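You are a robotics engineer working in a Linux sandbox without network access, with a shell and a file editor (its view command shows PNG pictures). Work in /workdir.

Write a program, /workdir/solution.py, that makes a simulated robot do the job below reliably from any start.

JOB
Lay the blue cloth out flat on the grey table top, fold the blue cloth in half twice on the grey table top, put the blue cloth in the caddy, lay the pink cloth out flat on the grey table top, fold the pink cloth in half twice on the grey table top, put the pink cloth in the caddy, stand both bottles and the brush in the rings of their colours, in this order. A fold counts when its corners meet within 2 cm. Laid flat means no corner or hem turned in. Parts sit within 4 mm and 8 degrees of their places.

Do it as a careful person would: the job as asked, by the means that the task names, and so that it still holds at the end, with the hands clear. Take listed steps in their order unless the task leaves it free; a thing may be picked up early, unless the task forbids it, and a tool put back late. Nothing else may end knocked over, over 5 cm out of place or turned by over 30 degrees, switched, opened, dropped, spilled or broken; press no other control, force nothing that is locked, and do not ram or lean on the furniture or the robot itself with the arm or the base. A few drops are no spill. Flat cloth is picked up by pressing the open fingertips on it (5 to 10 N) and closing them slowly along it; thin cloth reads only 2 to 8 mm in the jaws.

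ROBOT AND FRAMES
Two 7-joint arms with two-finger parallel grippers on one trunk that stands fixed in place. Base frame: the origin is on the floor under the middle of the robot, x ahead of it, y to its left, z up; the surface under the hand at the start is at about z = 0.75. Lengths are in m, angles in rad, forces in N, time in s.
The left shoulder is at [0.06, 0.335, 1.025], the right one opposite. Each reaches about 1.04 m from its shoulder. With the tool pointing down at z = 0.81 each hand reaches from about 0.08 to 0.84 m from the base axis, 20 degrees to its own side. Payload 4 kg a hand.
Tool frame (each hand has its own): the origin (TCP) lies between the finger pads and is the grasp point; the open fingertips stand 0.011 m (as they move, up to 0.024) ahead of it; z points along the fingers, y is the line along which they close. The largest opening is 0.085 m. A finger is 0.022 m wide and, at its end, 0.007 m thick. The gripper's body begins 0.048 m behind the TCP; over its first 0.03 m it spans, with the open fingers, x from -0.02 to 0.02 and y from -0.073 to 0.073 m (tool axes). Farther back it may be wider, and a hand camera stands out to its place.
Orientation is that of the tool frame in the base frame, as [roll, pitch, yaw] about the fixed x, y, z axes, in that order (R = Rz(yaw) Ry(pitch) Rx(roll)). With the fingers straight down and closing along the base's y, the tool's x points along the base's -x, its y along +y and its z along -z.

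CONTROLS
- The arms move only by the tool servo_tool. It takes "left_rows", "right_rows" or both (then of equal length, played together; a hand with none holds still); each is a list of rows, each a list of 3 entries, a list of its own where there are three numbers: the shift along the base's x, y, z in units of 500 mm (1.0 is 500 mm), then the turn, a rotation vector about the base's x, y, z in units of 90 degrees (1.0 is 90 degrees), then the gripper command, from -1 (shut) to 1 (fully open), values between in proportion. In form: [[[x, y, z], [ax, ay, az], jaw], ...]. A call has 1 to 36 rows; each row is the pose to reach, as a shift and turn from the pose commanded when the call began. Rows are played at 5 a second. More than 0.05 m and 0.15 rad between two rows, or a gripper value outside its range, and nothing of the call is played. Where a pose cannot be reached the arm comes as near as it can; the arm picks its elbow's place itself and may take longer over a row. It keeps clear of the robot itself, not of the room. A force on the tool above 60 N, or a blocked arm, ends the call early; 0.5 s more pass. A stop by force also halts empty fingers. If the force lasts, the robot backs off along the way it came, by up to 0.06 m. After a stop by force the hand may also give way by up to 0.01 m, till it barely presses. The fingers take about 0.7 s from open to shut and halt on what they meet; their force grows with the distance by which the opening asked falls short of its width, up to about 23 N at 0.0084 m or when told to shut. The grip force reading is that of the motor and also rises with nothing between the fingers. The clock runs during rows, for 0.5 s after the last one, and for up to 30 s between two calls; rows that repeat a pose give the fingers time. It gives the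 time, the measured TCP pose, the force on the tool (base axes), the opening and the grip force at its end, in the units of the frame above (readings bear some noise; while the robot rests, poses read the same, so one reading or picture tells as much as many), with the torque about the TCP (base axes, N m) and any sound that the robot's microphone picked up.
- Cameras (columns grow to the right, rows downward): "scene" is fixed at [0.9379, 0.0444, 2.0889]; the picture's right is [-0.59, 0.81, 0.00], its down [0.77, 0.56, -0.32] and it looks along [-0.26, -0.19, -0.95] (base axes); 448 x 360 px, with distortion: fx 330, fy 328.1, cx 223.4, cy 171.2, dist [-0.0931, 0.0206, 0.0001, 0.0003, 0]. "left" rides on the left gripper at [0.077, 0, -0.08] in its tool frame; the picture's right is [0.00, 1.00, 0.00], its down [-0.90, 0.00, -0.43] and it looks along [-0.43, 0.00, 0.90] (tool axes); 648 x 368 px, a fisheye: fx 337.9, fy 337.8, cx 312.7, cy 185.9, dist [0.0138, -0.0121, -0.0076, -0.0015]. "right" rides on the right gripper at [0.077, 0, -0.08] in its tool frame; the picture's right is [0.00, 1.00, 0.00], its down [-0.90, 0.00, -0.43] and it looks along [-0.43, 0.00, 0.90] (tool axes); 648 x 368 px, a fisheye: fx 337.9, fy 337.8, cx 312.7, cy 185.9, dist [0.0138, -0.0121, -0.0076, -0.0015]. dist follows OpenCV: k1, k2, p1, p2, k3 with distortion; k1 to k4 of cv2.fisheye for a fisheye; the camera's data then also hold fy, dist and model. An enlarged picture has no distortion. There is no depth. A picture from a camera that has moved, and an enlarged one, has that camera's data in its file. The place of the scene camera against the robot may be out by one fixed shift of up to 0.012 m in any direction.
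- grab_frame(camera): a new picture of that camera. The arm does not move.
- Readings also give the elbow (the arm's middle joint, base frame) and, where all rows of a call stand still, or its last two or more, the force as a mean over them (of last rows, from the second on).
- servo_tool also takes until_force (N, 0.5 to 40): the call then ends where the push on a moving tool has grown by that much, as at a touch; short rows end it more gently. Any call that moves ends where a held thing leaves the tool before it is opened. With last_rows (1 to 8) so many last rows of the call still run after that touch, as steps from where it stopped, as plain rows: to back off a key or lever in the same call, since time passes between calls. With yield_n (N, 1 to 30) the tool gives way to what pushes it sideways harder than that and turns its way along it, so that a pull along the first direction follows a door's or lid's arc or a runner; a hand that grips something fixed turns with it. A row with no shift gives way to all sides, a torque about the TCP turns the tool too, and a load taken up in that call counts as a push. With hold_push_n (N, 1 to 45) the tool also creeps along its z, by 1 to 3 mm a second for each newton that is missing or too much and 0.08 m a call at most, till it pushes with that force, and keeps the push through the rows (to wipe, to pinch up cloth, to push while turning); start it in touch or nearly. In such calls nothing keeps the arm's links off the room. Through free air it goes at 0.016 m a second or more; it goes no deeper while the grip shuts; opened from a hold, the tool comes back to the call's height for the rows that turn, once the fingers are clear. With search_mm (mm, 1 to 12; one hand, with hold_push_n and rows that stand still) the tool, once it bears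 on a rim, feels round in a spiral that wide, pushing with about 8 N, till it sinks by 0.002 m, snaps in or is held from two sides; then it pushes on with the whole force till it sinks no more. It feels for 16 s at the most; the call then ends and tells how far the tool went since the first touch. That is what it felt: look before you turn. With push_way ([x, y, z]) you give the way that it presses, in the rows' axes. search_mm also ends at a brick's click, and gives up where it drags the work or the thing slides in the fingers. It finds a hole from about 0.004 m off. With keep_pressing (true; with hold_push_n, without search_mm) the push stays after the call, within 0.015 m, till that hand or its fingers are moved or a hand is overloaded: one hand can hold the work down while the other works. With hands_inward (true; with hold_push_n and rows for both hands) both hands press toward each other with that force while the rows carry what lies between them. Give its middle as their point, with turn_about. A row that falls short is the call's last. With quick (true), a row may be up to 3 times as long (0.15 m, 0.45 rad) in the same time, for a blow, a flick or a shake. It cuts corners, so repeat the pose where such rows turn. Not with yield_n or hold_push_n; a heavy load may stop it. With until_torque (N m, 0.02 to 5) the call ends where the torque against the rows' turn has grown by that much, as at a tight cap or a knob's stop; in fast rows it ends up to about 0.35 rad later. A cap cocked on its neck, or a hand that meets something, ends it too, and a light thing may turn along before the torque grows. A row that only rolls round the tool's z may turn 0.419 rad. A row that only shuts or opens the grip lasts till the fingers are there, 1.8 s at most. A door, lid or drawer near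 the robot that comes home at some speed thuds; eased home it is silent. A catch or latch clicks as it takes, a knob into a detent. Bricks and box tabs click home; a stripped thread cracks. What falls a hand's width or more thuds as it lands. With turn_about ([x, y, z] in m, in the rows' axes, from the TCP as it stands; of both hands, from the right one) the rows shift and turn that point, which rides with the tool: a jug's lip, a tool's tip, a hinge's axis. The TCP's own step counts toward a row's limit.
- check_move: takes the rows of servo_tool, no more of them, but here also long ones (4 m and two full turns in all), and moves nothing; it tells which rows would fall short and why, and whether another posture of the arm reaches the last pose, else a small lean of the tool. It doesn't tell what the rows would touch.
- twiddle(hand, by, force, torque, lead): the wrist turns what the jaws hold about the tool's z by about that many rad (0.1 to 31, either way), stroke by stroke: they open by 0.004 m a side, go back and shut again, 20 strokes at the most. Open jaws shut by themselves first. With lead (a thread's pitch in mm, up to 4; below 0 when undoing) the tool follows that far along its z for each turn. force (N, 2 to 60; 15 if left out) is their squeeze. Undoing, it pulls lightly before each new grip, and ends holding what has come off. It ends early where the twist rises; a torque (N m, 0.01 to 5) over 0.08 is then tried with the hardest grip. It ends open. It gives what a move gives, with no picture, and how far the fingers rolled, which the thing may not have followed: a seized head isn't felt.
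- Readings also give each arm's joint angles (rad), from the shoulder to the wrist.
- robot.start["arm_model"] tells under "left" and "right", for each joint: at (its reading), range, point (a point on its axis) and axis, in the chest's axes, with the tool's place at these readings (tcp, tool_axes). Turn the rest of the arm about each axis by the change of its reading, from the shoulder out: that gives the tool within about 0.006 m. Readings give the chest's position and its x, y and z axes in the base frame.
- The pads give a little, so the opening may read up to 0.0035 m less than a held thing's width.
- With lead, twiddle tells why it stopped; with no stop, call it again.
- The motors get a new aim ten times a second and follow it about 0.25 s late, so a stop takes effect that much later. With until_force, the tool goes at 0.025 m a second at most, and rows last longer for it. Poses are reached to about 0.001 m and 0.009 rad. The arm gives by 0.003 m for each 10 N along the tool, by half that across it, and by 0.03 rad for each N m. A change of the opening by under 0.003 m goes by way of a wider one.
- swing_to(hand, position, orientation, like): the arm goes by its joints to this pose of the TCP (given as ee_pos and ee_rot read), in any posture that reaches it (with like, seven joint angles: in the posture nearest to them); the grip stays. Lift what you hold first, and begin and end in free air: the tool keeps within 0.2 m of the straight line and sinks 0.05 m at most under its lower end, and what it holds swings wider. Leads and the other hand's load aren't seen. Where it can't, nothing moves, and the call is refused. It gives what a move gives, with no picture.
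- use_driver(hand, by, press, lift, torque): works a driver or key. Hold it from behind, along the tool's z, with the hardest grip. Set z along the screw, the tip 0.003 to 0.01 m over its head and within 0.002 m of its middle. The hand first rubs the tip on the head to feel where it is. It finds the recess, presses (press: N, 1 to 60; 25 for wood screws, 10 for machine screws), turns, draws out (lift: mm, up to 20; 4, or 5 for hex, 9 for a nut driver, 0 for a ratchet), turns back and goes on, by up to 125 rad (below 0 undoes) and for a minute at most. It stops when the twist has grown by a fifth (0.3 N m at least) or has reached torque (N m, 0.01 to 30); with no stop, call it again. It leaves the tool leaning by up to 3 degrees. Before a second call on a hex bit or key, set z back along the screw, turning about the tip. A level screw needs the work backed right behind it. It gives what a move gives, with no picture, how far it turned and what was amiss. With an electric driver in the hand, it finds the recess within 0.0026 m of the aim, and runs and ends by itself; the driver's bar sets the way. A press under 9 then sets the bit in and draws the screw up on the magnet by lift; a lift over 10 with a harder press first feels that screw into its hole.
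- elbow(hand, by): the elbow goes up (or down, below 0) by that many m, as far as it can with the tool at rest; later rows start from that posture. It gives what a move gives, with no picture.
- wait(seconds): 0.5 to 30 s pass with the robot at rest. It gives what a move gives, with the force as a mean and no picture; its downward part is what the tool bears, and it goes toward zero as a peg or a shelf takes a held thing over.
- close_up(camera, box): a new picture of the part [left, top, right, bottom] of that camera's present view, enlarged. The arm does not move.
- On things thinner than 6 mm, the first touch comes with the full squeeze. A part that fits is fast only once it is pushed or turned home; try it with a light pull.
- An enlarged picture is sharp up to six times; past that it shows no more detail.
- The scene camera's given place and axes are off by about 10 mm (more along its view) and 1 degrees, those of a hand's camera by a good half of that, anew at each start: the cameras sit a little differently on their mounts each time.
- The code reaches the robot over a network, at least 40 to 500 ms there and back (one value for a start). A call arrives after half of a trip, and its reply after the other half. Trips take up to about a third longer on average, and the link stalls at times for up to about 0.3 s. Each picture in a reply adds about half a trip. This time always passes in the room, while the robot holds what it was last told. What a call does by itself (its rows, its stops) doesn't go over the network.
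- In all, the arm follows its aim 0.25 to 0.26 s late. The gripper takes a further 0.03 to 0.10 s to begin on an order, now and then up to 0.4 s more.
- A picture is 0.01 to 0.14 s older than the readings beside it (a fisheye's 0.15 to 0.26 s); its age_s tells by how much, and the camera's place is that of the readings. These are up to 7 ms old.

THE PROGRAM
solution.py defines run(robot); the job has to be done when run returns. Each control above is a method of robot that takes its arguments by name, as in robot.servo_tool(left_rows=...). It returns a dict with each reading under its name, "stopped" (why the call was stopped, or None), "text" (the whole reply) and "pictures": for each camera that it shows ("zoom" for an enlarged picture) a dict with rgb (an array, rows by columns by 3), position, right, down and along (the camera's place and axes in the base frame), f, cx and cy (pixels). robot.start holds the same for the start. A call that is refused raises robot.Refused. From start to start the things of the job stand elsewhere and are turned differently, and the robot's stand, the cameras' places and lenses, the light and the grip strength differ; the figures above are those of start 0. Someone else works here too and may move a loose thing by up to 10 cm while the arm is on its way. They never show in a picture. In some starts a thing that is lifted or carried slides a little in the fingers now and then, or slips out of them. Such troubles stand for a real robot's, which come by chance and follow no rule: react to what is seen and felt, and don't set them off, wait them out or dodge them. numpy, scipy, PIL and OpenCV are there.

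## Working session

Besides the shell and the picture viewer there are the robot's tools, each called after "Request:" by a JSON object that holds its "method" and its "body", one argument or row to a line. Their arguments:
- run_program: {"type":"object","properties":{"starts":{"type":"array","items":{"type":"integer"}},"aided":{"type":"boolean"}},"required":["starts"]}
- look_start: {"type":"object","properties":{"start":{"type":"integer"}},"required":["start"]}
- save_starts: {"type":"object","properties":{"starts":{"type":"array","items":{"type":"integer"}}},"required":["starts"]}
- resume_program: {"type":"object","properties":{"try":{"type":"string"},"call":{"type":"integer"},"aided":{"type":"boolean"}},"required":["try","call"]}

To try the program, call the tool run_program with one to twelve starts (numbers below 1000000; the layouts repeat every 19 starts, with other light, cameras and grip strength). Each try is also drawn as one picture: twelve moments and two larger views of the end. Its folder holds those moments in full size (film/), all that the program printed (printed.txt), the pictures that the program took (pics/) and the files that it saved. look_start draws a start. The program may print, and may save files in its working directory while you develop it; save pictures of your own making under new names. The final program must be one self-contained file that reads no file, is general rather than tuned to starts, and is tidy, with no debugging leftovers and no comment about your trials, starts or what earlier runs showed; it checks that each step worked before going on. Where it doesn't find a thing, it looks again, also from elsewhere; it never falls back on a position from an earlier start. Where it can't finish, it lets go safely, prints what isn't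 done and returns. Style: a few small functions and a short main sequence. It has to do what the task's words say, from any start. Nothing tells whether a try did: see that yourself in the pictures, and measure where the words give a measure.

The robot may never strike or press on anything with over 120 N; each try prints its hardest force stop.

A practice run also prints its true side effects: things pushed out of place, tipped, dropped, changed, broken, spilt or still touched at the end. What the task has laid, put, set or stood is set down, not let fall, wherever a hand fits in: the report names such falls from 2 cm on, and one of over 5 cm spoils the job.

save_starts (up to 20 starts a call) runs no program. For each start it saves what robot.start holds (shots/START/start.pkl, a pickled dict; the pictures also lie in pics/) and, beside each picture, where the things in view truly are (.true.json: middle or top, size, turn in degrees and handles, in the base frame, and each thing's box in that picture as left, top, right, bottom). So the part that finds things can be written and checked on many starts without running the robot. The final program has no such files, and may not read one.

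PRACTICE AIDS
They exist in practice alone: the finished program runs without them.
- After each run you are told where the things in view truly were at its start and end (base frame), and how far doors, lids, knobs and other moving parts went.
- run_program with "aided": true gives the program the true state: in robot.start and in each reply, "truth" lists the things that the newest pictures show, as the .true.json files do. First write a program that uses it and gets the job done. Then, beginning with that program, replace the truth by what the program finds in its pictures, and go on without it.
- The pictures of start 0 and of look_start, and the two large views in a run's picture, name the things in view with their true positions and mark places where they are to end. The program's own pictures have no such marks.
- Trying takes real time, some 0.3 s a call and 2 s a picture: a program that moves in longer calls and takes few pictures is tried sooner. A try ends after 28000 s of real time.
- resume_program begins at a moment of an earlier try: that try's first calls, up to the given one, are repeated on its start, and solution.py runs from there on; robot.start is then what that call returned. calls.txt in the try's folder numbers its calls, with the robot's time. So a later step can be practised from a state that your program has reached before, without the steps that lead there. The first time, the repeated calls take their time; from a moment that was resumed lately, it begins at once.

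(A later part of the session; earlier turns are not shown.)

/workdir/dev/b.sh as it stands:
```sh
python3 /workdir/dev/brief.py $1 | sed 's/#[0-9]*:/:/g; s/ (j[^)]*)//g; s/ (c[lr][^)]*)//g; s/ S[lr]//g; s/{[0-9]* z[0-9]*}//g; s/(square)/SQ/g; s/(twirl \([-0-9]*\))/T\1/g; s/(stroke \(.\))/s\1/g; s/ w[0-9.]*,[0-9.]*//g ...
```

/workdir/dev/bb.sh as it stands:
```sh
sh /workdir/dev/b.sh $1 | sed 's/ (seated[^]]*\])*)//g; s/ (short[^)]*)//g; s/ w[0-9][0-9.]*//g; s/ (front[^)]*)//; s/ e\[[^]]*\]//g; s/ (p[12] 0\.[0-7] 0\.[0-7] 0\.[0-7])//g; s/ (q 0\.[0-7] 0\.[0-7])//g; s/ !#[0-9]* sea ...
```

Request:
{"method": "run_program", "body": {
  "starts": [76,77,78,79,80,81,82,83,84,85,87,92],
  "aided": true
}}

```text
start 76: the program ran to its end; ended at 1698 s after 784 calls; force stops 0; side effects: none; picture: runs/094_start76/film.png
truly, at the start (base frame, m): blue cloth middle [0.459, 0.261, 0.766], its own corners [[0.471, 0.272, 0.751], [0.48, 0.179, 0.751], [0.438, 0.265, 0.786], [0.472, 0.394, 0.752]], 31% lying open; grey table top top [0.75, -0.1, 0.75], turned 90.0 degrees; caddy top [0.572, -0.365, 0.754], turned -90.0 degrees; pink cloth middle [0.72, 0.175, 0.767], its own corners [[0.639, 0.203, 0.751], [0.68, 0.13, 0.751], [0.837, 0.171, 0.752], [0.807, 0.206, 0.754]], 22% lying open; spray bottle middle [0.379, -0.553, 0.81], turned 123.0 degrees; polish bottle middle [0.619, -0.582, 0.795], turned -88.0 degrees; dusting brush middle [0.44, -0.643, 0.798], turned -67.0 degrees; panel caddy middle [0.572, -0.388, 0.77], turned -90.0 degrees
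truly, at the end (base frame, m): blue cloth middle [0.655, -0.349, 0.758], its own corners [[0.598, -0.28, 0.755], [0.6, -0.281, 0.756], [0.594, -0.281, 0.755], [0.607, -0.284, 0.761]], 25% lying open; grey table top top [0.75, -0.1, 0.75], turned 90.0 degrees; caddy top [0.567, -0.357, 0.754], turned -89.0 degrees; pink cloth middle [0.489, -0.346, 0.758], its own corners [[0.425, -0.284, 0.755], [0.433, -0.28, 0.766], [0.425, -0.283, 0.762], [0.424, -0.29, 0.758]], 26% lying open; spray bottle middle [0.709, -0.473, 0.814], turned 124.0 degrees; polish bottle middle [0.645, -0.47, 0.799], turned -87.0 degrees; dusting brush middle [0.587, -0.471, 0.802], turned -67.0 degrees; panel caddy middle [0.568, -0.381, 0.77], turned -89.0 degrees

start 77: the program ran to its end; ended at 1515 s after 723 calls; force stops 0; side effects: none; picture: runs/094_start77/film.png
truly, at the start (base frame, m): blue cloth middle [0.435, 0.304, 0.766], its own corners [[0.438, 0.297, 0.751], [0.404, 0.204, 0.751], [0.419, 0.311, 0.787], [0.508, 0.367, 0.751]], 28% lying open; grey table top top [0.7, -0.05, 0.75], turned 90.0 degrees; caddy top [0.522, -0.315, 0.754], turned -90.0 degrees; pink cloth middle [0.669, 0.222, 0.769], its own corners [[0.591, 0.275, 0.751], [0.611, 0.179, 0.751], [0.791, 0.217, 0.751], [0.75, 0.266, 0.763]], 22% lying open; spray bottle middle [0.401, -0.499, 0.81], turned -179.0 degrees; polish bottle middle [0.642, -0.571, 0.795], turned -23.0 degrees; dusting brush middle [0.482, -0.511, 0.798], turned -154.0 degrees; panel caddy middle [0.522, -0.338, 0.77], turned -90.0 degrees
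truly, at the end (base frame, m): blue cloth middle [0.593, -0.303, 0.757], its own corners [[0.529, -0.244, 0.757], [0.528, -0.24, 0.762], [0.535, -0.237, 0.765], [0.531, -0.24, 0.757]], 26% lying open; grey table top top [0.7, -0.05, 0.75], turned 90.0 degrees; caddy top [0.516, -0.314, 0.754], turned -92.0 degrees; pink cloth middle [0.434, -0.303, 0.758], its own corners [[0.376, -0.239, 0.761], [0.377, -0.236, 0.758], [0.367, -0.242, 0.758], [0.369, -0.239, 0.759]], 25% lying open; spray bottle middle [0.652, -0.436, 0.814], turned -176.0 degrees; polish bottle middle [0.589, -0.43, 0.799], turned -22.0 degrees; dusting brush middle [0.531, -0.426, 0.802], turned -152.0 degrees; panel caddy middle [0.516, -0.337, 0.77], turned -92.0 degrees

start 78: the program ran to its end; ended at 1851 s after 790 calls; force stops 0; side effects: none; picture: runs/094_start78/film.png
truly, at the start (base frame, m): blue cloth middle [0.361, 0.481, 0.768], its own corners [[0.377, 0.495, 0.751], [0.392, 0.423, 0.761], [0.373, 0.483, 0.801], [0.404, 0.559, 0.751]], 27% lying open; grey table top top [0.65, 0.1, 0.75], turned 90.0 degrees; caddy top [0.472, -0.165, 0.754], turned -90.0 degrees; pink cloth middle [0.599, 0.326, 0.767], its own corners [[0.555, 0.405, 0.751], [0.559, 0.309, 0.751], [0.697, 0.229, 0.751], [0.672, 0.368, 0.757]], 28% lying open; spray bottle middle [0.287, -0.34, 0.81], turned -95.0 degrees; polish bottle middle [0.521, -0.364, 0.795], turned 34.0 degrees; dusting brush middle [0.481, -0.429, 0.798], turned 127.0 degrees; panel caddy middle [0.472, -0.188, 0.77], turned -90.0 degrees
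truly, at the end (base frame, m): blue cloth middle [0.548, -0.156, 0.757], its own corners [[0.491, -0.092, 0.763], [0.485, -0.095, 0.763], [0.482, -0.095, 0.763], [0.486, -0.091, 0.755]], 25% lying open; grey table top top [0.65, 0.1, 0.75], turned 90.0 degrees; caddy top [0.468, -0.167, 0.754], turned -91.0 degrees; pink cloth middle [0.386, -0.158, 0.757], its own corners [[0.318, -0.094, 0.757], [0.327, -0.093, 0.758], [0.324, -0.094, 0.755], [0.316, -0.105, 0.755]], 27% lying open; spray bottle middle [0.607, -0.286, 0.814], turned -6.0 degrees; polish bottle middle [0.543, -0.281, 0.799], turned 113.0 degrees; dusting brush middle [0.485, -0.28, 0.802], turned 132.0 degrees; panel caddy middle [0.468, -0.191, 0.77], turned -91.0 degrees

start 79: the program ran to its end; ended at 906 s after 444 calls; force stops 0; side effects: none; picture: runs/094_start79/film.png
truly, at the start (base frame, m): blue cloth middle [0.482, 0.331, 0.771], its own corners [[0.494, 0.346, 0.751], [0.488, 0.262, 0.751], [0.444, 0.346, 0.797], [0.564, 0.426, 0.751]], 27% lying open; grey table top top [0.75, 0.05, 0.75], turned 90.0 degrees; caddy top [0.572, -0.215, 0.754], turned -90.0 degrees; pink cloth middle [0.713, 0.381, 0.763], its own corners [[0.659, 0.441, 0.751], [0.67, 0.365, 0.751], [0.8, 0.276, 0.751], [0.736, 0.299, 0.771]], 24% lying open; spray bottle middle [0.405, -0.441, 0.81], turned -8.0 degrees; polish bottle middle [0.62, -0.502, 0.795], turned 30.0 degrees; dusting brush middle [0.481, -0.425, 0.798], turned 63.0 degrees; panel caddy middle [0.572, -0.238, 0.77], turned -90.0 degrees
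truly, at the end (base frame, m): blue cloth middle [0.652, -0.203, 0.757], its own corners [[0.587, -0.143, 0.755], [0.588, -0.14, 0.756], [0.59, -0.137, 0.758], [0.593, -0.138, 0.755]], 27% lying open; grey table top top [0.75, 0.05, 0.75], turned 90.0 degrees; caddy top [0.572, -0.215, 0.754], turned -90.0 degrees; pink cloth middle [0.492, -0.204, 0.758], its own corners [[0.428, -0.142, 0.755], [0.433, -0.139, 0.76], [0.425, -0.141, 0.757], [0.426, -0.145, 0.756]], 25% lying open; spray bottle middle [0.712, -0.333, 0.814], turned -7.0 degrees; polish bottle middle [0.646, -0.328, 0.799], turned 30.0 degrees; dusting brush middle [0.589, -0.328, 0.802], turned 64.0 degrees; panel caddy middle [0.572, -0.238, 0.77], turned -90.0 degrees

start 80: the program ran to its end; ended at 980 s after 477 calls; force stops 0; side effects: none; picture: runs/094_start80/film.png
truly, at the start (base frame, m): blue cloth middle [0.381, 0.326, 0.77], its own corners [[0.36, 0.314, 0.751], [0.368, 0.228, 0.776], [0.49, 0.365, 0.751], [0.383, 0.41, 0.751]], 30% lying open; grey table top top [0.7, -0.05, 0.75], turned 90.0 degrees; caddy top [0.522, -0.315, 0.754], turned -90.0 degrees; pink cloth middle [0.638, 0.262, 0.768], its own corners [[0.572, 0.316, 0.751], [0.592, 0.23, 0.751], [0.755, 0.203, 0.751], [0.731, 0.292, 0.765]], 25% lying open; spray bottle middle [0.426, -0.55, 0.81], turned -2.0 degrees; polish bottle middle [0.511, -0.525, 0.795], turned -135.0 degrees; dusting brush middle [0.631, -0.524, 0.798], turned -136.0 degrees; panel caddy middle [0.522, -0.338, 0.77], turned -90.0 degrees
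truly, at the end (base frame, m): blue cloth middle [0.607, -0.311, 0.758], its own corners [[0.547, -0.24, 0.758], [0.559, -0.239, 0.759], [0.55, -0.24, 0.755], [0.546, -0.248, 0.755]], 26% lying open; grey table top top [0.7, -0.05, 0.75], turned 90.0 degrees; caddy top [0.522, -0.316, 0.754], turned -90.0 degrees; pink cloth middle [0.443, -0.306, 0.757], its own corners [[0.38, -0.242, 0.759], [0.382, -0.243, 0.755], [0.379, -0.244, 0.755], [0.377, -0.245, 0.758]], 26% lying open; spray bottle middle [0.663, -0.434, 0.814], turned -2.0 degrees; polish bottle middle [0.599, -0.43, 0.799], turned -25.0 degrees; dusting brush middle [0.54, -0.429, 0.802], turned 175.0 degrees; panel caddy middle [0.522, -0.339, 0.77], turned -90.0 degrees

start 81: the program ran to its end; ended at 1485 s after 636 calls; force stops 0; side effects: none; picture: runs/094_start81/film.png
truly, at the start (base frame, m): blue cloth middle [0.425, 0.339, 0.772], its own corners [[0.422, 0.344, 0.751], [0.38, 0.241, 0.751], [0.364, 0.308, 0.775], [0.488, 0.398, 0.751]], 26% lying open; grey table top top [0.7, 0.05, 0.75], turned 90.0 degrees; caddy top [0.522, -0.215, 0.754], turned -90.0 degrees; pink cloth middle [0.648, 0.31, 0.765], its own corners [[0.597, 0.372, 0.751], [0.613, 0.289, 0.751], [0.729, 0.2, 0.751], [0.736, 0.335, 0.757]], 29% lying open; spray bottle middle [0.369, -0.431, 0.81], turned 168.0 degrees; polish bottle middle [0.559, -0.424, 0.795], turned 92.0 degrees; dusting brush middle [0.443, -0.436, 0.798], turned -8.0 degrees; panel caddy middle [0.522, -0.238, 0.77], turned -90.0 degrees
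truly, at the end (base frame, m): blue cloth middle [0.597, -0.212, 0.758], its own corners [[0.523, -0.154, 0.755], [0.53, -0.153, 0.762], [0.528, -0.155, 0.755], [0.523, -0.174, 0.755]], 26% lying open; grey table top top [0.7, 0.05, 0.75], turned 90.0 degrees; caddy top [0.522, -0.218, 0.754], turned -90.0 degrees; pink cloth middle [0.44, -0.214, 0.758], its own corners [[0.383, -0.144, 0.755], [0.376, -0.165, 0.755], [0.376, -0.148, 0.755], [0.384, -0.141, 0.756]], 26% lying open; spray bottle middle [0.661, -0.335, 0.814], turned 148.0 degrees; polish bottle middle [0.598, -0.333, 0.799], turned 92.0 degrees; dusting brush middle [0.539, -0.331, 0.802], turned -8.0 degrees; panel caddy middle [0.522, -0.241, 0.77], turned -90.0 degrees

start 82: the program ran to its end; ended at 1236 s after 578 calls; force stops 0; side effects: none; picture: runs/094_start82/film.png
truly, at the start (base frame, m): blue cloth middle [0.502, 0.325, 0.768], its own corners [[0.487, 0.328, 0.75], [0.522, 0.232, 0.751], [0.475, 0.324, 0.786], [0.547, 0.396, 0.751]], 26% lying open; grey table top top [0.8, 0.0, 0.75], turned 90.0 degrees; caddy top [0.622, -0.265, 0.754], turned -90.0 degrees; pink cloth middle [0.726, 0.273, 0.767], its own corners [[0.648, 0.304, 0.751], [0.676, 0.23, 0.751], [0.846, 0.251, 0.751], [0.802, 0.329, 0.754]], 27% lying open; spray bottle middle [0.45, -0.465, 0.81], turned -89.0 degrees; polish bottle middle [0.63, -0.496, 0.795], turned 54.0 degrees; dusting brush middle [0.521, -0.492, 0.798], turned -50.0 degrees; panel caddy middle [0.622, -0.288, 0.77], turned -90.0 degrees
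truly, at the end (base frame, m): blue cloth middle [0.702, -0.259, 0.757], its own corners [[0.638, -0.195, 0.755], [0.64, -0.194, 0.756], [0.646, -0.196, 0.763], [0.645, -0.193, 0.756]], 26% lying open; grey table top top [0.8, 0.0, 0.75], turned 90.0 degrees; caddy top [0.622, -0.268, 0.754], turned -90.0 degrees; pink cloth middle [0.54, -0.258, 0.757], its own corners [[0.474, -0.193, 0.761], [0.48, -0.192, 0.761], [0.476, -0.195, 0.755], [0.471, -0.208, 0.759]], 26% lying open; spray bottle middle [0.762, -0.387, 0.814], turned -89.0 degrees; polish bottle middle [0.699, -0.383, 0.799], turned 54.0 degrees; dusting brush middle [0.64, -0.38, 0.802], turned -50.0 degrees; panel caddy middle [0.622, -0.291, 0.77], turned -90.0 degrees

start 83: the program ran to its end; ended at 1894 s after 758 calls; force stops 0; side effects: none; picture: runs/094_start83/film.png
truly, at the start (base frame, m): blue cloth middle [0.349, 0.467, 0.768], its own corners [[0.352, 0.482, 0.751], [0.35, 0.39, 0.751], [0.322, 0.464, 0.79], [0.407, 0.59, 0.751]], 30% lying open; grey table top top [0.65, 0.1, 0.75], turned 90.0 degrees; caddy top [0.472, -0.165, 0.754], turned -90.0 degrees; pink cloth middle [0.603, 0.378, 0.769], its own corners [[0.514, 0.423, 0.751], [0.571, 0.344, 0.751], [0.729, 0.384, 0.751], [0.641, 0.407, 0.769]], 20% lying open; spray bottle middle [0.37, -0.355, 0.81], turned -87.0 degrees; polish bottle middle [0.556, -0.435, 0.795], turned -174.0 degrees; dusting brush middle [0.597, -0.361, 0.798], turned 16.0 degrees; panel caddy middle [0.472, -0.188, 0.77], turned -90.0 degrees
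truly, at the end (base frame, m): blue cloth middle [0.552, -0.158, 0.757], its own corners [[0.501, -0.088, 0.755], [0.488, -0.107, 0.759], [0.487, -0.092, 0.766], [0.492, -0.089, 0.755]], 26% lying open; grey table top top [0.65, 0.1, 0.75], turned 90.0 degrees; caddy top [0.472, -0.165, 0.754], turned -90.0 degrees; pink cloth middle [0.39, -0.154, 0.757], its own corners [[0.327, -0.092, 0.755], [0.326, -0.091, 0.755], [0.33, -0.09, 0.762], [0.329, -0.09, 0.755]], 25% lying open; spray bottle middle [0.613, -0.283, 0.814], turned -127.0 degrees; polish bottle middle [0.55, -0.279, 0.799], turned 176.0 degrees; dusting brush middle [0.489, -0.277, 0.802], turned -54.0 degrees; panel caddy middle [0.472, -0.189, 0.77], turned -90.0 degrees

start 84: the program ran to its end; ended at 1895 s after 926 calls; force stops 0; side effects: none; picture: runs/094_start84/film.png
truly, at the start (base frame, m): blue cloth middle [0.363, 0.306, 0.767], its own corners [[0.393, 0.299, 0.751], [0.368, 0.232, 0.751], [0.343, 0.324, 0.782], [0.433, 0.421, 0.751]], 29% lying open; grey table top top [0.7, 0.0, 0.75], turned 90.0 degrees; caddy top [0.522, -0.265, 0.754], turned -90.0 degrees; pink cloth middle [0.664, 0.29, 0.766], its own corners [[0.612, 0.369, 0.751], [0.613, 0.274, 0.751], [0.763, 0.219, 0.751], [0.749, 0.304, 0.755]], 25% lying open; spray bottle middle [0.481, -0.472, 0.81], turned -4.0 degrees; polish bottle middle [0.413, -0.526, 0.795], turned -159.0 degrees; dusting brush middle [0.355, -0.466, 0.798], turned -165.0 degrees; panel caddy middle [0.522, -0.288, 0.77], turned -90.0 degrees
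truly, at the end (base frame, m): blue cloth middle [0.592, -0.262, 0.758], its own corners [[0.527, -0.203, 0.758], [0.519, -0.221, 0.756], [0.521, -0.202, 0.758], [0.527, -0.204, 0.766]], 26% lying open; grey table top top [0.7, 0.0, 0.75], turned 90.0 degrees; caddy top [0.521, -0.271, 0.754], turned -90.0 degrees; pink cloth middle [0.436, -0.262, 0.757], its own corners [[0.375, -0.199, 0.764], [0.374, -0.199, 0.756], [0.368, -0.201, 0.761], [0.371, -0.201, 0.762]], 26% lying open; spray bottle middle [0.659, -0.389, 0.814], turned -4.0 degrees; polish bottle middle [0.597, -0.386, 0.799], turned 111.0 degrees; dusting brush middle [0.537, -0.384, 0.802], turned -175.0 degrees; panel caddy middle [0.521, -0.295, 0.77], turned -90.0 degrees

start 85: the program ran to its end; ended at 1008 s after 453 calls; force stops 0; side effects: none; picture: runs/094_start85/film.png
truly, at the start (base frame, m): blue cloth middle [0.477, 0.29, 0.768], its own corners [[0.486, 0.304, 0.751], [0.509, 0.229, 0.756], [0.486, 0.31, 0.782], [0.515, 0.418, 0.751]], 31% lying open; grey table top top [0.75, -0.05, 0.75], turned 90.0 degrees; caddy top [0.572, -0.315, 0.754], turned -90.0 degrees; pink cloth middle [0.727, 0.277, 0.767], its own corners [[0.65, 0.295, 0.751], [0.702, 0.241, 0.751], [0.854, 0.24, 0.751], [0.782, 0.353, 0.754]], 30% lying open; spray bottle middle [0.512, -0.562, 0.81], turned 56.0 degrees; polish bottle middle [0.412, -0.576, 0.795], turned -147.0 degrees; dusting brush middle [0.664, -0.53, 0.798], turned -167.0 degrees; panel caddy middle [0.572, -0.338, 0.77], turned -90.0 degrees
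truly, at the end (base frame, m): blue cloth middle [0.655, -0.304, 0.757], its own corners [[0.599, -0.241, 0.756], [0.59, -0.239, 0.755], [0.592, -0.239, 0.76], [0.596, -0.239, 0.755]], 24% lying open; grey table top top [0.75, -0.05, 0.75], turned 90.0 degrees; caddy top [0.572, -0.315, 0.754], turned -90.0 degrees; pink cloth middle [0.495, -0.303, 0.757], its own corners [[0.431, -0.24, 0.755], [0.426, -0.255, 0.755], [0.427, -0.239, 0.757], [0.433, -0.237, 0.759]], 27% lying open; spray bottle middle [0.713, -0.433, 0.814], turned 56.0 degrees; polish bottle middle [0.649, -0.427, 0.799], turned -147.0 degrees; dusting brush middle [0.59, -0.425, 0.802], turned 153.0 degrees; panel caddy middle [0.572, -0.338, 0.77], turned -90.0 degrees

start 87: the program ran to its end; ended at 1065 s after 511 calls; force stops 0; side effects: none; picture: runs/094_start87/film.png
truly, at the start (base frame, m): blue cloth middle [0.436, 0.144, 0.766], its own corners [[0.45, 0.117, 0.751], [0.409, 0.06, 0.751], [0.415, 0.149, 0.78], [0.508, 0.252, 0.751]], 31% lying open; grey table top top [0.7, -0.1, 0.75], turned 90.0 degrees; caddy top [0.522, -0.365, 0.754], turned -90.0 degrees; pink cloth middle [0.685, 0.169, 0.765], its own corners [[0.606, 0.187, 0.751], [0.673, 0.145, 0.751], [0.807, 0.158, 0.751], [0.749, 0.232, 0.756]], 26% lying open; spray bottle middle [0.375, -0.606, 0.81], turned 175.0 degrees; polish bottle middle [0.55, -0.559, 0.795], turned 77.0 degrees; dusting brush middle [0.482, -0.604, 0.798], turned -145.0 degrees; panel caddy middle [0.522, -0.388, 0.77], turned -90.0 degrees
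truly, at the end (base frame, m): blue cloth middle [0.603, -0.353, 0.757], its own corners [[0.546, -0.291, 0.759], [0.542, -0.29, 0.755], [0.54, -0.293, 0.755], [0.537, -0.291, 0.76]], 26% lying open; grey table top top [0.7, -0.1, 0.75], turned 90.0 degrees; caddy top [0.522, -0.365, 0.754], turned -90.0 degrees; pink cloth middle [0.446, -0.352, 0.758], its own corners [[0.381, -0.292, 0.758], [0.391, -0.289, 0.755], [0.393, -0.292, 0.756], [0.372, -0.293, 0.755]], 28% lying open; spray bottle middle [0.662, -0.482, 0.814], turned 175.0 degrees; polish bottle middle [0.598, -0.477, 0.799], turned 176.0 degrees; dusting brush middle [0.54, -0.477, 0.802], turned -145.0 degrees; panel caddy middle [0.522, -0.388, 0.77], turned -90.0 degrees

start 92: the program ran to its end; ended at 1256 s after 567 calls; force stops 0; side effects: none; picture: runs/094_start92/film.png
truly, at the start (base frame, m): blue cloth middle [0.509, 0.434, 0.771], its own corners [[0.515, 0.445, 0.751], [0.514, 0.364, 0.754], [0.488, 0.458, 0.79], [0.587, 0.515, 0.751]], 27% lying open; grey table top top [0.8, 0.1, 0.75], turned 90.0 degrees; caddy top [0.622, -0.165, 0.754], turned -90.0 degrees; pink cloth middle [0.743, 0.467, 0.765], its own corners [[0.669, 0.495, 0.751], [0.732, 0.445, 0.751], [0.868, 0.434, 0.751], [0.806, 0.519, 0.753]], 26% lying open; spray bottle middle [0.497, -0.366, 0.81], turned -149.0 degrees; polish bottle middle [0.756, -0.383, 0.795], turned 154.0 degrees; dusting brush middle [0.595, -0.387, 0.798], turned 62.0 degrees; panel caddy middle [0.622, -0.188, 0.77], turned -90.0 degrees
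truly, at the end (base frame, m): blue cloth middle [0.7, -0.151, 0.757], its own corners [[0.638, -0.09, 0.756], [0.636, -0.088, 0.757], [0.639, -0.085, 0.762], [0.637, -0.088, 0.755]], 27% lying open; grey table top top [0.8, 0.1, 0.75], turned 90.0 degrees; caddy top [0.62, -0.163, 0.754], turned -90.0 degrees; pink cloth middle [0.541, -0.153, 0.758], its own corners [[0.479, -0.089, 0.755], [0.48, -0.091, 0.765], [0.474, -0.092, 0.761], [0.473, -0.101, 0.758]], 25% lying open; spray bottle middle [0.76, -0.281, 0.814], turned -150.0 degrees; polish bottle middle [0.696, -0.277, 0.799], turned 156.0 degrees; dusting brush middle [0.637, -0.275, 0.802], turned 62.0 degrees; panel caddy middle [0.62, -0.186, 0.77], turned -90.0 degrees
```

```bash
cd /workdir; sh dev/bb.sh 094; ls runs/094_start76 | grep -v "^k" | head -20
```

```text
094_start76 
  pink t=35 4:24 
  blue t=62 6:32 7:37 12:37 18:36 20:48 21:85 22:75 T-81 23:70 24:99 s2 25:100 26:100 SQ 27:100 28:100 37:50{F1 5,9} S 38:50{F1 5,6} 39:51{F1 5,11} 40:50{F1 5,6} 47:26{F2 7} s1 48:26{F2 8} T91 51:27{F2 8} 52:25{F2 15} (p3 0.3 0.2 0.2) (q 0.8 0.4) 
  pink t=543 54:40 55:29 57:48 58:48 60:45 61:49 62:47 T84 63:49 64:47 T-87 65:48 66:49 67:49 T86 68:49 69:82 70:94 71:92 SQ 72:100 s3 73:100 74:100 81:51{F1 5,6} S 82:51{F1 5,17} 83:51{F1 3,16} 90:27{F2 28} (q 0.9 0.3) s1 91:28{F2 30} (q 1.4 0.5) s1 92:28{F2 30} (p1 0.8 0.2 0.1) (q 1.4 0.5) (AGAIN) 94:29{F2 30} 96:23 T79 !#541 travel r m88  !#543 travel r m91  98:22 100:47 T-60 101:49 102:65 T-29 103:65 104:96 s2 105:97 106:97 SQ 107:100 108:100 117:51{F1 2,10} S 118:51{F1 2,10} 119:51{F1 2,10} 124:27{F2 23} s1 125:27{F2 23} T94 128:27{F2 23} 129:27{F2 16} (p3 0.5 0.2 0.1)(search 2.7)
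094_start77 
  pink t=31 4:24 
  blue t=63 6:28 8:29 14:29 20:29 22:34 23:74 T78 24:72 25:89 T-179 26:75 27:88 28:89 29:89 SQ 30:92 31:92 SQ 32:100 s2 33:100 34:100 43:52{F1 13,4} (p1 0.2 1.7 1.3) S 44:52{F1 7,5} 45:52{F1 5,4} 52:27{F2 21} (p1 1.4 0.2 0.4) s1 53:27{F2 22} (p1 1.3 0.2 0.2) s1 54:27{F2 22} (p1 1.3 0.3 0.2) (AGAIN) 56:27{F2 22} 58:23{F2 61} 60:37 62:36 63:95 s0 s2 64:96 65:99 SQ 66:100 s3 67:100 68:100 SQ 69:100 70:100 79:52{F1 7,6} S 80:52{F1 8,7} 81:52{F1 6,6} 86:27{F2 11} s1 87:27{F2 10} T93 90:27{F2 10} 91:27{F2 11} (p3 0.2 0.2 0.1) 
  pink t=1017 93:31 95:32 97:41 98:92 99:96 100:97 SQ 101:100 s2 102:100 103:100 112:52{F1 4,12} S 113:52{F1 4,11} 114:52{F1 5,12} 119:27{F2 10} s1 120:27{F2 9} T91 123:27{F2 10} 124:27{F2 12} (p3 0.3 0.2 0.1)(search 1.9)(search 1.5)
094_start78 
  pink t=31 4:29 
  blue t=67 6:28 8:26 14:26 20:25 22:35 23:70 T70 24:68 25:69 T-83 26:67 27:79 28:82 SQ 29:100 s0 s2 30:100 T90 31:93 32:97 SQ 33:100 s2 34:100 35:100 SOUND the right forearm leant on something, up to 17 N 42:51{F1 10,17} S 43:51{F1 10,10} 44:51{F1 12,9} 49:27{F2 18} (p1 0.9 0.3 0.6) s1 50:27{F2 18} (p1 0.9 0.3 0.8) T92 53:27{F2 18} 54:26{F2 10} (p3 0.4 0.3 0.1) 
  pink t=675 56:30 58:31 60:35 61:51 62:86 63:96 64:94 SQ 65:100 s0 66:100 T92 67:94 68:95 69:95 SQ 70:98 s0 s1 s2 71:100 72:100 73:100 80:52{F1 13,7} (p1 0.7 0.3 1.2) S 81:52{F1 13,7} 82:52{F1 13,7} 87:28{F2 29} (p1 2.1 1.2 0.7) (q 1.3 0.9) s1 88:28{F2 29} (p1 2.0 1.0 0.5) (q 1.3 0.8) s1 89:28{F2 29} (p1 2.0 0.8 0.5) (q 1.3 0.8) (AGAIN) 91:28{F2 29} 93:22{F1 42,30} 95:44 96:63 97:58 99:61 100:100 T90 101:89 102:94 SQ 103:99 s1 104:100 105:100 114:52{F1 4,16} (p2 0.9 0.3 0.5) S 115:52{F1 4,16} (p2 0.8 0.3 0.6) 116:52{F1 4,15} 125:28{F2 19} s1 126:28{F2 19} T82 129:27{F2 20} 130:27{F2 17} (p3 0.4 0.3 0.1)(search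 3.5)(search 2.4)
094_start79 
  pink t=34 4:25 
  blue t=61 6:27 7:40 12:40 17:39 18:63 19:97 s1 20:99 21:100 SQ 22:100 23:100 28:52{F1 8,9} S 29:52{F1 7,9} 30:52{F1 7,9} 35:26{F2 13} s1 36:26{F2 13} T94 39:26{F2 12} T-1 40:26{F2 13} 41:26{F2 7} (p3 0.4 0.2 0.1) 
  pink t=444 43:38 45:30 46:61 47:100 s2 48:100 49:100 SQ 50:100 51:100 52:100 61:53{F1 1,13} S 62:53{F1 2,12} 63:53{F1 2,12} 68:27{F2 12} s1 69:27{F2 13} T94 72:27{F2 10} 73:27{F2 10} (p3 0.3 0.2 0.1)
094_start80 
  pink t=32 4:26 
  blue t=57 6:30 8:39 14:39 20:37 21:60 22:97 23:97 SQ 24:99 25:100 32:51{F1 3,9} S 33:50{F1 3,9} 34:51{F1 3,8} 39:26{F2 12} s1 40:26{F2 13} T94 43:26{F2 13} 44:26{F2 16} (p3 0.4 0.2 0.1) 
  pink t=436 46:31 47:31 48:50 49:70 T77 50:68 51:73 52:90 53:96 SQ 54:100 s3 55:100 56:100 SQ 57:100 58:100 65:52{F1 5,5} S 66:52{F1 5,5} 67:52{F1 5,6} 72:27{F2 7} s1 73:27{F2 7} T92 76:27{F2 7} 77:27{F2 6} (p3 0.4 0.2 0.1)
094_start81 
  pink t=34 4:31 
  blue t=67 6:28 8:31 14:31 20:31 26:29 27:47 T-59 28:46 29:46 T58 30:48 31:77 T78 32:76 33:100 34:100 SQ 35:100 36:99 37:99 (AGAIN) 39:45 40:38 42:42 43:42 T-85 44:41 45:44 46:46 47:44 48:43 49:90 s3 50:91 51:97 SQ 52:99 53:100 58:50{F1 6,10} S 59:50{F1 6,10} 60:51{F1 7,11} 65:27{F2 16} s1 66:27{F2 17} T92 69:27{F2 17} 70:27{F2 24} (p3 0.4 0.3 0.2) 
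  pink t=1032 72:23 73:24 74:78 T-82 75:82 76:91 SQ 77:100 78:100 83:51{F1 8,5} (p1 0.1 2.5 0.4) S 84:51{F1 8,4} 85:52{F1 8,4} 90:27{F2 18} s1 91:27{F2 19} T94 94:27{F2 19} 95:27{F2 25} (p3 1.1 0.3 0.5)(search 0.5)(search 1.8)(search 2.1)
094_start82 
  pink t=36 4:31 
  blue t=59 6:31 8:41 14:41 20:40 22:44 23:46 24:88 25:98 26:97 SQ 27:100 s0 s3 28:100 T-93 29:87 30:92 31:91 SQ 32:93 33:100 SQ 34:37 35:61 36:89 37:89 SQ 38:98 s3 39:99 40:99 SQ 41:100 s2 42:100 43:100 48:50{F1 10,2} (q 0.2 0.8) S 49:50{F1 10,2} (q 0.2 0.8) 50:51{F1 10,2} 55:26{F2 13} s1 56:26{F2 10} T91 59:26{F2 10} 60:26{F2 11} (p3 0.3 0.2 0.1) 
  pink t=813 62:24 64:21 65:53 66:86 67:92 68:94 SQ 69:100 70:100 75:51{F1 5,31} (q 0.8 0.4) S 76:52{F1 4,17} (p2 0.8 0.2 0.5) 77:52{F1 5,17} 82:27{F2 19} s1 83:27{F2 19} T93 86:27{F2 19} 87:27{F2 18} (p3 0.6 0.3 0.1)
094_start83 
  pink t=35 4:21 
  blue t=71 6:32 7:36 12:36 17:34 18:91 19:99 SQ 20:97 s3 21:100 22:100 31:52{F1 10,2} (p2 0.9 0.4 1.1) S 32:53{F1 14,10} 33:53{F1 14,11} 38:27{F2 19} s1 39:27{F2 19} T88 42:27{F2 19} T2 43:27{F2 18} 44:26{F2 23} (p3 0.3 1.0 0.2) 
  pink t=508 46:23 48:24 49:54 T-63 50:55 51:98 52:97 SQ 53:100 54:99 61:52{F1 24,21} (p2 1.0 1.0 0.7) (p1 1.3 0.3 0.2) S 62:52{F1 18,22} (p1 1.3 0.2 0.2) S 63:52{F1 18,22} (p1 1.3 0.2 0.2) (AGAIN) 65:52{F1 18,22} 67:30{F1 17,40} 69:35 70:40 T74 71:41 72:65 73:100 s2 74:100 T-88 75:81 !#427 drag r m22 the held thing left the tool 76:88 78:88 T-95 79:87 80:91 SQ 81:97 s1 82:97 83:100 SQ 84:100 85:100 92:51{F1 12,14} (p2 0.1 1.7 0.4) S 93:51{F1 12,13} (p2 0.2 1.7 0.4) S 94:51{F1 12,12} (p2 0.2 1.7 0.3) (AGAIN) 96:51{F1 12,12} 97:29 98:62 99:100 100:100 101:100 SQ 102:100 103:100 104:100 113:53{F1 21,6} S 114:53{F1 13,5} 115:52{F1 14,3} 120:27{F2 8} s1 121:27{F2 8} T93 124:27{F2 8} 125:27{F2 8}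 (p3 0.4 0.3 0.1)
094_start84 
  pink t=31 4:28 
  blue t=59 7:32 !#41 trail l m210  the held thing left the too 9:29 15:29 21:29 22:62 23:97 24:97 SQ 25:100 26:100 33:50{F1 10,18} (p1 0.9 0.6 1.4) s2 34:50{F1 11,18} (p1 0.9 0.5 1.6) s2 35:50{F1 10,18} (p1 1.0 0.5 1.6) (AGAIN) 37:51{F1 10,18} 39:28 41:45 42:77 T92 43:66 44:83 46:83 T86 47:76 48:94 50:94 s2 s3 51:94 52:96 SQ 53:100 s3 54:100 55:100 60:50{F1 4,11} S 61:50{F1 4,12} 62:51{F1 7,11} 67:26{F2 16} s1 68:26{F2 15} T95 71:26{F2 16} 72:32{F1 21,12} (p3 0.2 1.7 0.2) (q 3.3 1.9) (AGAIN) 74:32{F1 21,12} 75:26{F1 28,12} 77:30{F1 27,22} 79:42 81:41 82:45 83:47 T79 84:47 85:78 86:81 SQ 87:93 T-89 88:75 89:81 90:81 91:80 SQ 92:85 T-79 93:68 94:78 95:90 96:89 T88 97:86 98:90 SQ 99:100 100:100 109:52{F1 16,14} (p2 1.0 0.2 0.3) S 110:52{F1 15,7} (p2 0.9 0.2 0.2) 111:52{F1 15,8} 116:27{F2 17} s1 117:27{F2 16} T92 120:27{F2 18} 121:26{F2 21} (p3 0.2 0.3 0.2) (q 0.8 0.2) 
  pink t=1433 123:23 125:25 126:78 T85 127:77 128:99 T94 129:93 130:99 131:99 SQ 132:100 133:100 142:52{F1 8,11} S 143:52{F1 8,11} 144:52{F1 6,11} 149:26{F2 12} s1 150:26{F2 8} T92 153:27{F2 6} 154:27{F2 9} (p3 0.3 0.2 0.1)
094_start85 
  blue t=38 4:33 5:40 10:40 15:40 20:38 22:48 23:99 s2 24:99 25:100 SQ 26:100 27:100 36:51{F1 2,9} S 37:51{F1 2,8} 38:51{F1 4,7} 43:26{F2 10} s1 44:26{F2 9} T93 47:27{F2 10} 48:27{F2 9} (p3 0.4 0.2 0.1) 
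  pink t=498 50:31 52:33 T-59 !#243 travel r m71  !#245 travel r m74  54:33 56:44 57:99 58:99 59:98 SQ 60:100 61:100 68:52{F1 12,4} S 69:52{F1 12,3} 70:53{F1 12,3} 75:27{F2 18} s1 76:27{F2 18} T93 79:27{F2 18} 80:27{F2 20} (p3 0.5 0.2 0.3)
094_start87 
  pink t=33 4:28 
  blue t=65 6:31 8:29 14:29 20:29 26:28 27:43 T58 28:43 29:77 30:83 T90 31:81 32:83 33:83 SQ 34:86 35:87 SQ 36:100 37:100 42:51{F1 7,4} S 43:51{F1 7,4} 44:51{F1 8,5} 49:27{F2 16} s1 50:27{F2 16} T88 53:27{F2 15} 54:26{F2 9} (p3 0.3 0.2 0.1) 
  pink t=595 56:29 58:30 59:68 60:94 T-90 61:86 62:92 SQ 63:100 64:100 65:100 72:52{F1 5,6} S 73:52{F1 5,6} 74:52{F1 5,10} 83:28{F2 21} s1 84:28{F2 21} T65 87:28{F2 21} 88:28{F2 21} (p3 0.6 0.4 0.2)
094_start92 
  blue t=37 4:28 5:37 10:37 15:39 16:63 17:100 18:100 SQ !#96 let_go l m39  !#96 let_go r m37  19:100 s2 20:100 21:100 30:51 (p2 0.7 2.2 1.6) (p1 0.1 4.1 0.4) (AGAIN) 32:51 34:31 35:60 T-61 36:53 37:86 T-90 38:88 39:89 SQ !#211 let_go l m26  !#211 let_go r m40  40:92 41:91 SQ !#228 let_go l m40  !#228 let_go r m37  42:100 43:100 50:51{F1 14,1} (p1 0.1 1.5 0.7) S 51:51{F1 7,3} 52:51{F1 8,5} 57:26{F2 9} s1 58:26{F2 8} T94 61:26{F2 7} 62:27{F2 8} (p3 0.2 0.2 0.1) 
  pink t=705 64:28 66:28 67:57 68:52 69:56 70:93 T-95 71:91 72:95 SQ !#410 let_go l m39  !#410 let_go r m37  73:100 s3 74:100 75:100 80:52{F1 5,12} S 81:52{F1 5,12} 82:52{F1 6,12} 87:27{F2 17} 88:27{F2 17} T94 91:27{F2 15} 92:27{F2 14} (p3 0.5 0.2 0.3)(search 2.5)(search 2.9)
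calls.txt
film
film.png
log.txt
pics
printed.txt
solution.py
```

```bash
cd /workdir && python3 dev/lay.py 094; cat dev/lay.py; grep -h SOUND runs/094_*/log.txt | cut -c1-160 | sort | uniq -c | sort -rn | head
```

```text
76:037 v0 l[134/32 136/16 133/0 134/-0]3,-4,-1 r[132/32 129/20 128/11 128/5]5,0,7  
      F2 -4,1,0 3,4,0 -3,1,3 w [0.0026] -> stowed -1,-1,1 5,-1,0 -8,-4,6 k052
76:117 v0 l[144/35 144/11 139/8 138/6]-9,2,4 r[129/30 129/23 128/13 125/8]-2,0,1  
      F2 2,-8,1 -3,6,3 -12,9,7 w [0.002] -> stowed 0,-6,3 -1,1,7 -9,4,11 k129
77:079 v0 l[133/31 132/14 128/1 128/0]-4,5,0 r[130/30 132/19 130/12 128/8]2,-7,0  
      F2 3,-6,-1 6,-1,3 0,1,6 w [0.002] -> stowed 2,-4,0 3,0,5 -3,2,8 k091
77:112 v0 l[130/28 130/16 129/12 129/12]-2,3,1 r[133/29 134/13 134/4 135/3]6,-10,1  
      F2 7,-5,0 4,0,2 -1,-2,3 w [0.0019] -> stowed 10,-6,0 8,-3,1 1,-3,3 k124
78:042 v0 l[138/29 129/8 127/4]-12,-4,12 r[135/29 132/9 130/0]-3,-8,6  
      F2 1,-4,7 -4,0,6 -15,4,5 w [0.002] -> stowed 4,-4,8 0,-4,8 -5,-1,8 k054
78:114 v0 l[143/28 141/13 136/8 134/4]-12,10,2 r[132/25 130/8 127/1 129/1]4,-1,0  
      F2 7,-14,1 7,1,0 -2,3,1 w [0.0023] -> stowed 8,-12,0 5,-1,2 -3,0,3 k130
79:028 v0 l[144/29 134/0]-8,5,0 r[145/30 130/1]0,-8,1  
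      F2 -8,-5,0 1,-1,0 3,1,2 w [0.0019] -> stowed 5,-5,0 5,-2,1 3,1,3 k041
79:061 v0 l[145/30 137/7 137/5 137/6]-9,3,9 r[145/32 130/1 131/2 131/2]-1,0,1  
      F2 4,-8,0 4,1,0 -2,3,2 w [0.0022] -> stowed 2,-3,1 2,1,2 -5,3,5 k073
80:032 v0 l[143/31 140/6 135/3]-8,4,2 r[137/32 132/10 129/1]2,-2,0  
      F2 2,-8,0 -1,3,2 -4,3,3 w [0.0024] -> stowed 5,-9,0 4,-1,3 -8,0,4 k044
80:065 v0 l[139/29 131/0 131/0]-2,5,1 r[140/33 133/5 131/2]-4,-3,0  
      F2 4,-2,0 6,-2,3 2,4,2 w [0.002] -> stowed 3,-1,0 5,-2,3 2,1,4 k077
81:058 v0 l[143/35 138/4]-10,3,1 r[141/30 132/1]2,-5,2  
      F2 3,-11,0 1,6,1 -4,3,5 w [0.0025] -> stowed 5,-19,0 5,1,0 -1,3,7 k070
81:083 v0 l[141/29 138/2]-7,3,2 r[146/33 134/-0]-4,-3,-1  
      F2 4,-9,0 0,7,0 -5,8,2 w [0.0076] -> stowed 8,-21,0 8,-4,0 0,3,1 k095
82:048 v0 l[123/30 125/31]-1,2,0 r[123/26 123/27]-1,-9,5  
      F2 4,-2,0 3,-1,0 -3,1,6 w [0.0022] -> stowed 7,-3,-1 4,-2,0 -1,-4,7 k060
82:075 v0 l[137/27 129/16]-21,-12,19 r[143/33 137/1]1,-4,2  
      F2 6,-10,1 0,7,0 -5,6,2 w [0.0029] -> stowed 5,-13,4 2,2,6 -3,3,6 k087
83:031 v0 l[133/34 138/22 125/8 126/9]-1,2,0 r[132/25 132/11 135/1 129/2]10,-2,-1  
      F2 0,-10,0 3,-11,7 -15,-10,3 w [0.0029] -> stowed 9,-1,0 13,-4,11 13,-19,4 k044
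83:113 v0 l[130/25 130/14 129/2 128/1]-5,2,2 r[141/35 129/14 129/12 130/10]-11,-9,15  
      F2 1,-2,0 4,0,0 -1,-1,6 w [0.0025] -> stowed 2,-2,0 3,-1,0 -1,0,7 k125
84:060 v0 l[145/35 140/4]-9,7,-1 r[145/30 117/0]2,-3,2  
      F2 6,-9,0 4,-6,1 -8,-6,5 w [0.0019] -> stowed 3,-3,11 35,-65,2 14,-66,1 k072
84:109 v0 l[141/32 142/11 142/9 141/6]-13,9,1 r[127/27 129/19 128/9 127/2]4,-6,12  
      F2 7,-14,0 4,1,1 0,-1,3 w [0.0023] -> stowed 9,-18,-2 7,1,0 0,-2,8 k121
84:142 v0 l[131/30 132/20 130/14 129/13]-2,1,8 r[133/31 131/16 131/3 131/1]3,-11,-1  
      F2 2,-2,2 -1,0,2 -6,0,3 w [0.0024] -> stowed 6,-3,5 3,-2,6 -1,0,9 k154
85:036 v0 l[130/28 132/18 128/9 127/8]-3,-8,3 r[129/27 128/18 128/11 128/3]2,-1,1  
      F2 -4,-3,1 3,3,0 1,4,5 w [0.0023] -> stowed -3,-2,1 6,0,0 4,0,5 k048
85:068 v0 l[140/30 141/6 138/3]-9,3,8 r[144/32 132/0 134/0]3,-2,-1  
      F2 4,-10,0 1,7,1 -4,6,3 w [0.0025] -> stowed 5,-15,0 4,1,2 -2,3,4 k080
87:042 v0 l[140/30 132/1]-6,2,4 r[140/31 129/2]-3,-2,1  
      F2 2,-4,0 6,0,3 -9,4,3 w [0.0028] -> stowed 2,-3,0 5,-1,5 -4,-1,4 k054
87:072 v0 l[138/34 133/10 131/-0]-5,-2,0 r[142/30 130/2 129/0]-4,1,4  
      F2 -18,5,1 -15,9,0 -15,12,8 w [0.0029] -> stowed -21,1,1 -19,4,0 -9,1,3 k088
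92:050 v0 l[130/24 131/15 128/3]-1,0,1 r[132/29 132/16 127/6]-6,-2,12  
      F2 0,-3,1 4,0,3 1,4,5 w [0.0023] -> stowed -1,-2,1 1,0,3 -2,3,7 k062
92:080 v0 l[144/32 135/3]-10,1,7 r[141/27 131/0]-2,-5,1  
      F2 4,-9,2 1,2,5 -5,3,9 w [0.0024] -> stowed 6,-11,3 4,-2,6 -1,-1,10 k092
[[ 1.8 -0.8  0.4]
 [ 1.9 -2.5  1.2]
 [ 2.5 -3.1  1.7]] [[3.4 4.  1.1]
 [3.4 3.3 1.8]
 [6.4 2.9 2.1]]
# per cloth go: layer positions (A base, B, C, D top) relative to their mean, in the pack frame (u: out across the F2 far side, v: out across the hems side)
import sys,re,glob,numpy as np
P=r'\[\[[^\[\]]*\], \[[^\[\]]*\], \[[^\[\]]*\], \[[^\[\]]*\]\]'
f=lambda v:','.join('%.0f'%x for x in v).replace('-0','0'); S=[]
for n in sys.argv[1:]:
  for d in sorted(glob.glob(f'/workdir/runs/{n}*')):
    stage=0;fold=False;half=[];v='0';wd=''
    for l in open(d+'/log.txt'):
        w=l.split()
        if 'NOTE variant' in l: v=w[2]
        if l.startswith('HALF'): fold=True; half.append(w[1:])
        if l.startswith('WIDTHS'): wd=l[7:].strip()
        if len(w)>8 and w[3]=='stow': stage=3
        if l.startswith('SEEN'):
            m=re.findall(P,l)
            if not m: continue
            c=np.array(eval(m[-1]))*1000
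            if fold:
                mv=c[:,0]-prev[:,0]>50
                if float(w[6])>.4:
                    m1=mv; stage=1; s=f'{d.split("start")[-1]}:{w[1][1:]} v{v} '
                    for h,sg in (('left',1),('right',-1)):
                        mine=(c[:,1]-c[:,1].mean())*sg>0
                        if (mine&mv).sum()==1 and (mine&~mv).sum()==1: s+=h[0]+'['+' '.join('/'.join(x[1:3]) for x in half if x[0]==h)+']'+f((c[mine&mv]-c[mine&~mv])[0]*[1,sg,1])+' '
                else:
                    order=np.argsort(np.where(mv,3-m1,m1)); stage=2
            if stage==2 and np.ptp(c[:,0])<60 and (fold or abs(c[:,0].mean()-prev[:,0].mean())<20): r=(c[order]-c[order][0])*[1,-1,1]; 
            if stage==3:
                q=(c[order]-c[order][0])*([1,-1,1] if int(n[:3])<90 else [-1,1,1]); stage=0
                print(s,'\n      F2',' '.join(map(f,r[1:])),'w',wd,'-> stowed',' '.join(map(f,q[1:])),'k'+w[1][1:])
                if abs(q).max()<40: S.append((q-r)[1:])
            prev=c;fold=False;half=[]
print(np.mean(S,0).round(1),np.std(S,0).round(1))
      1   SOUND the right forearm leant on something, up to 17 N
```

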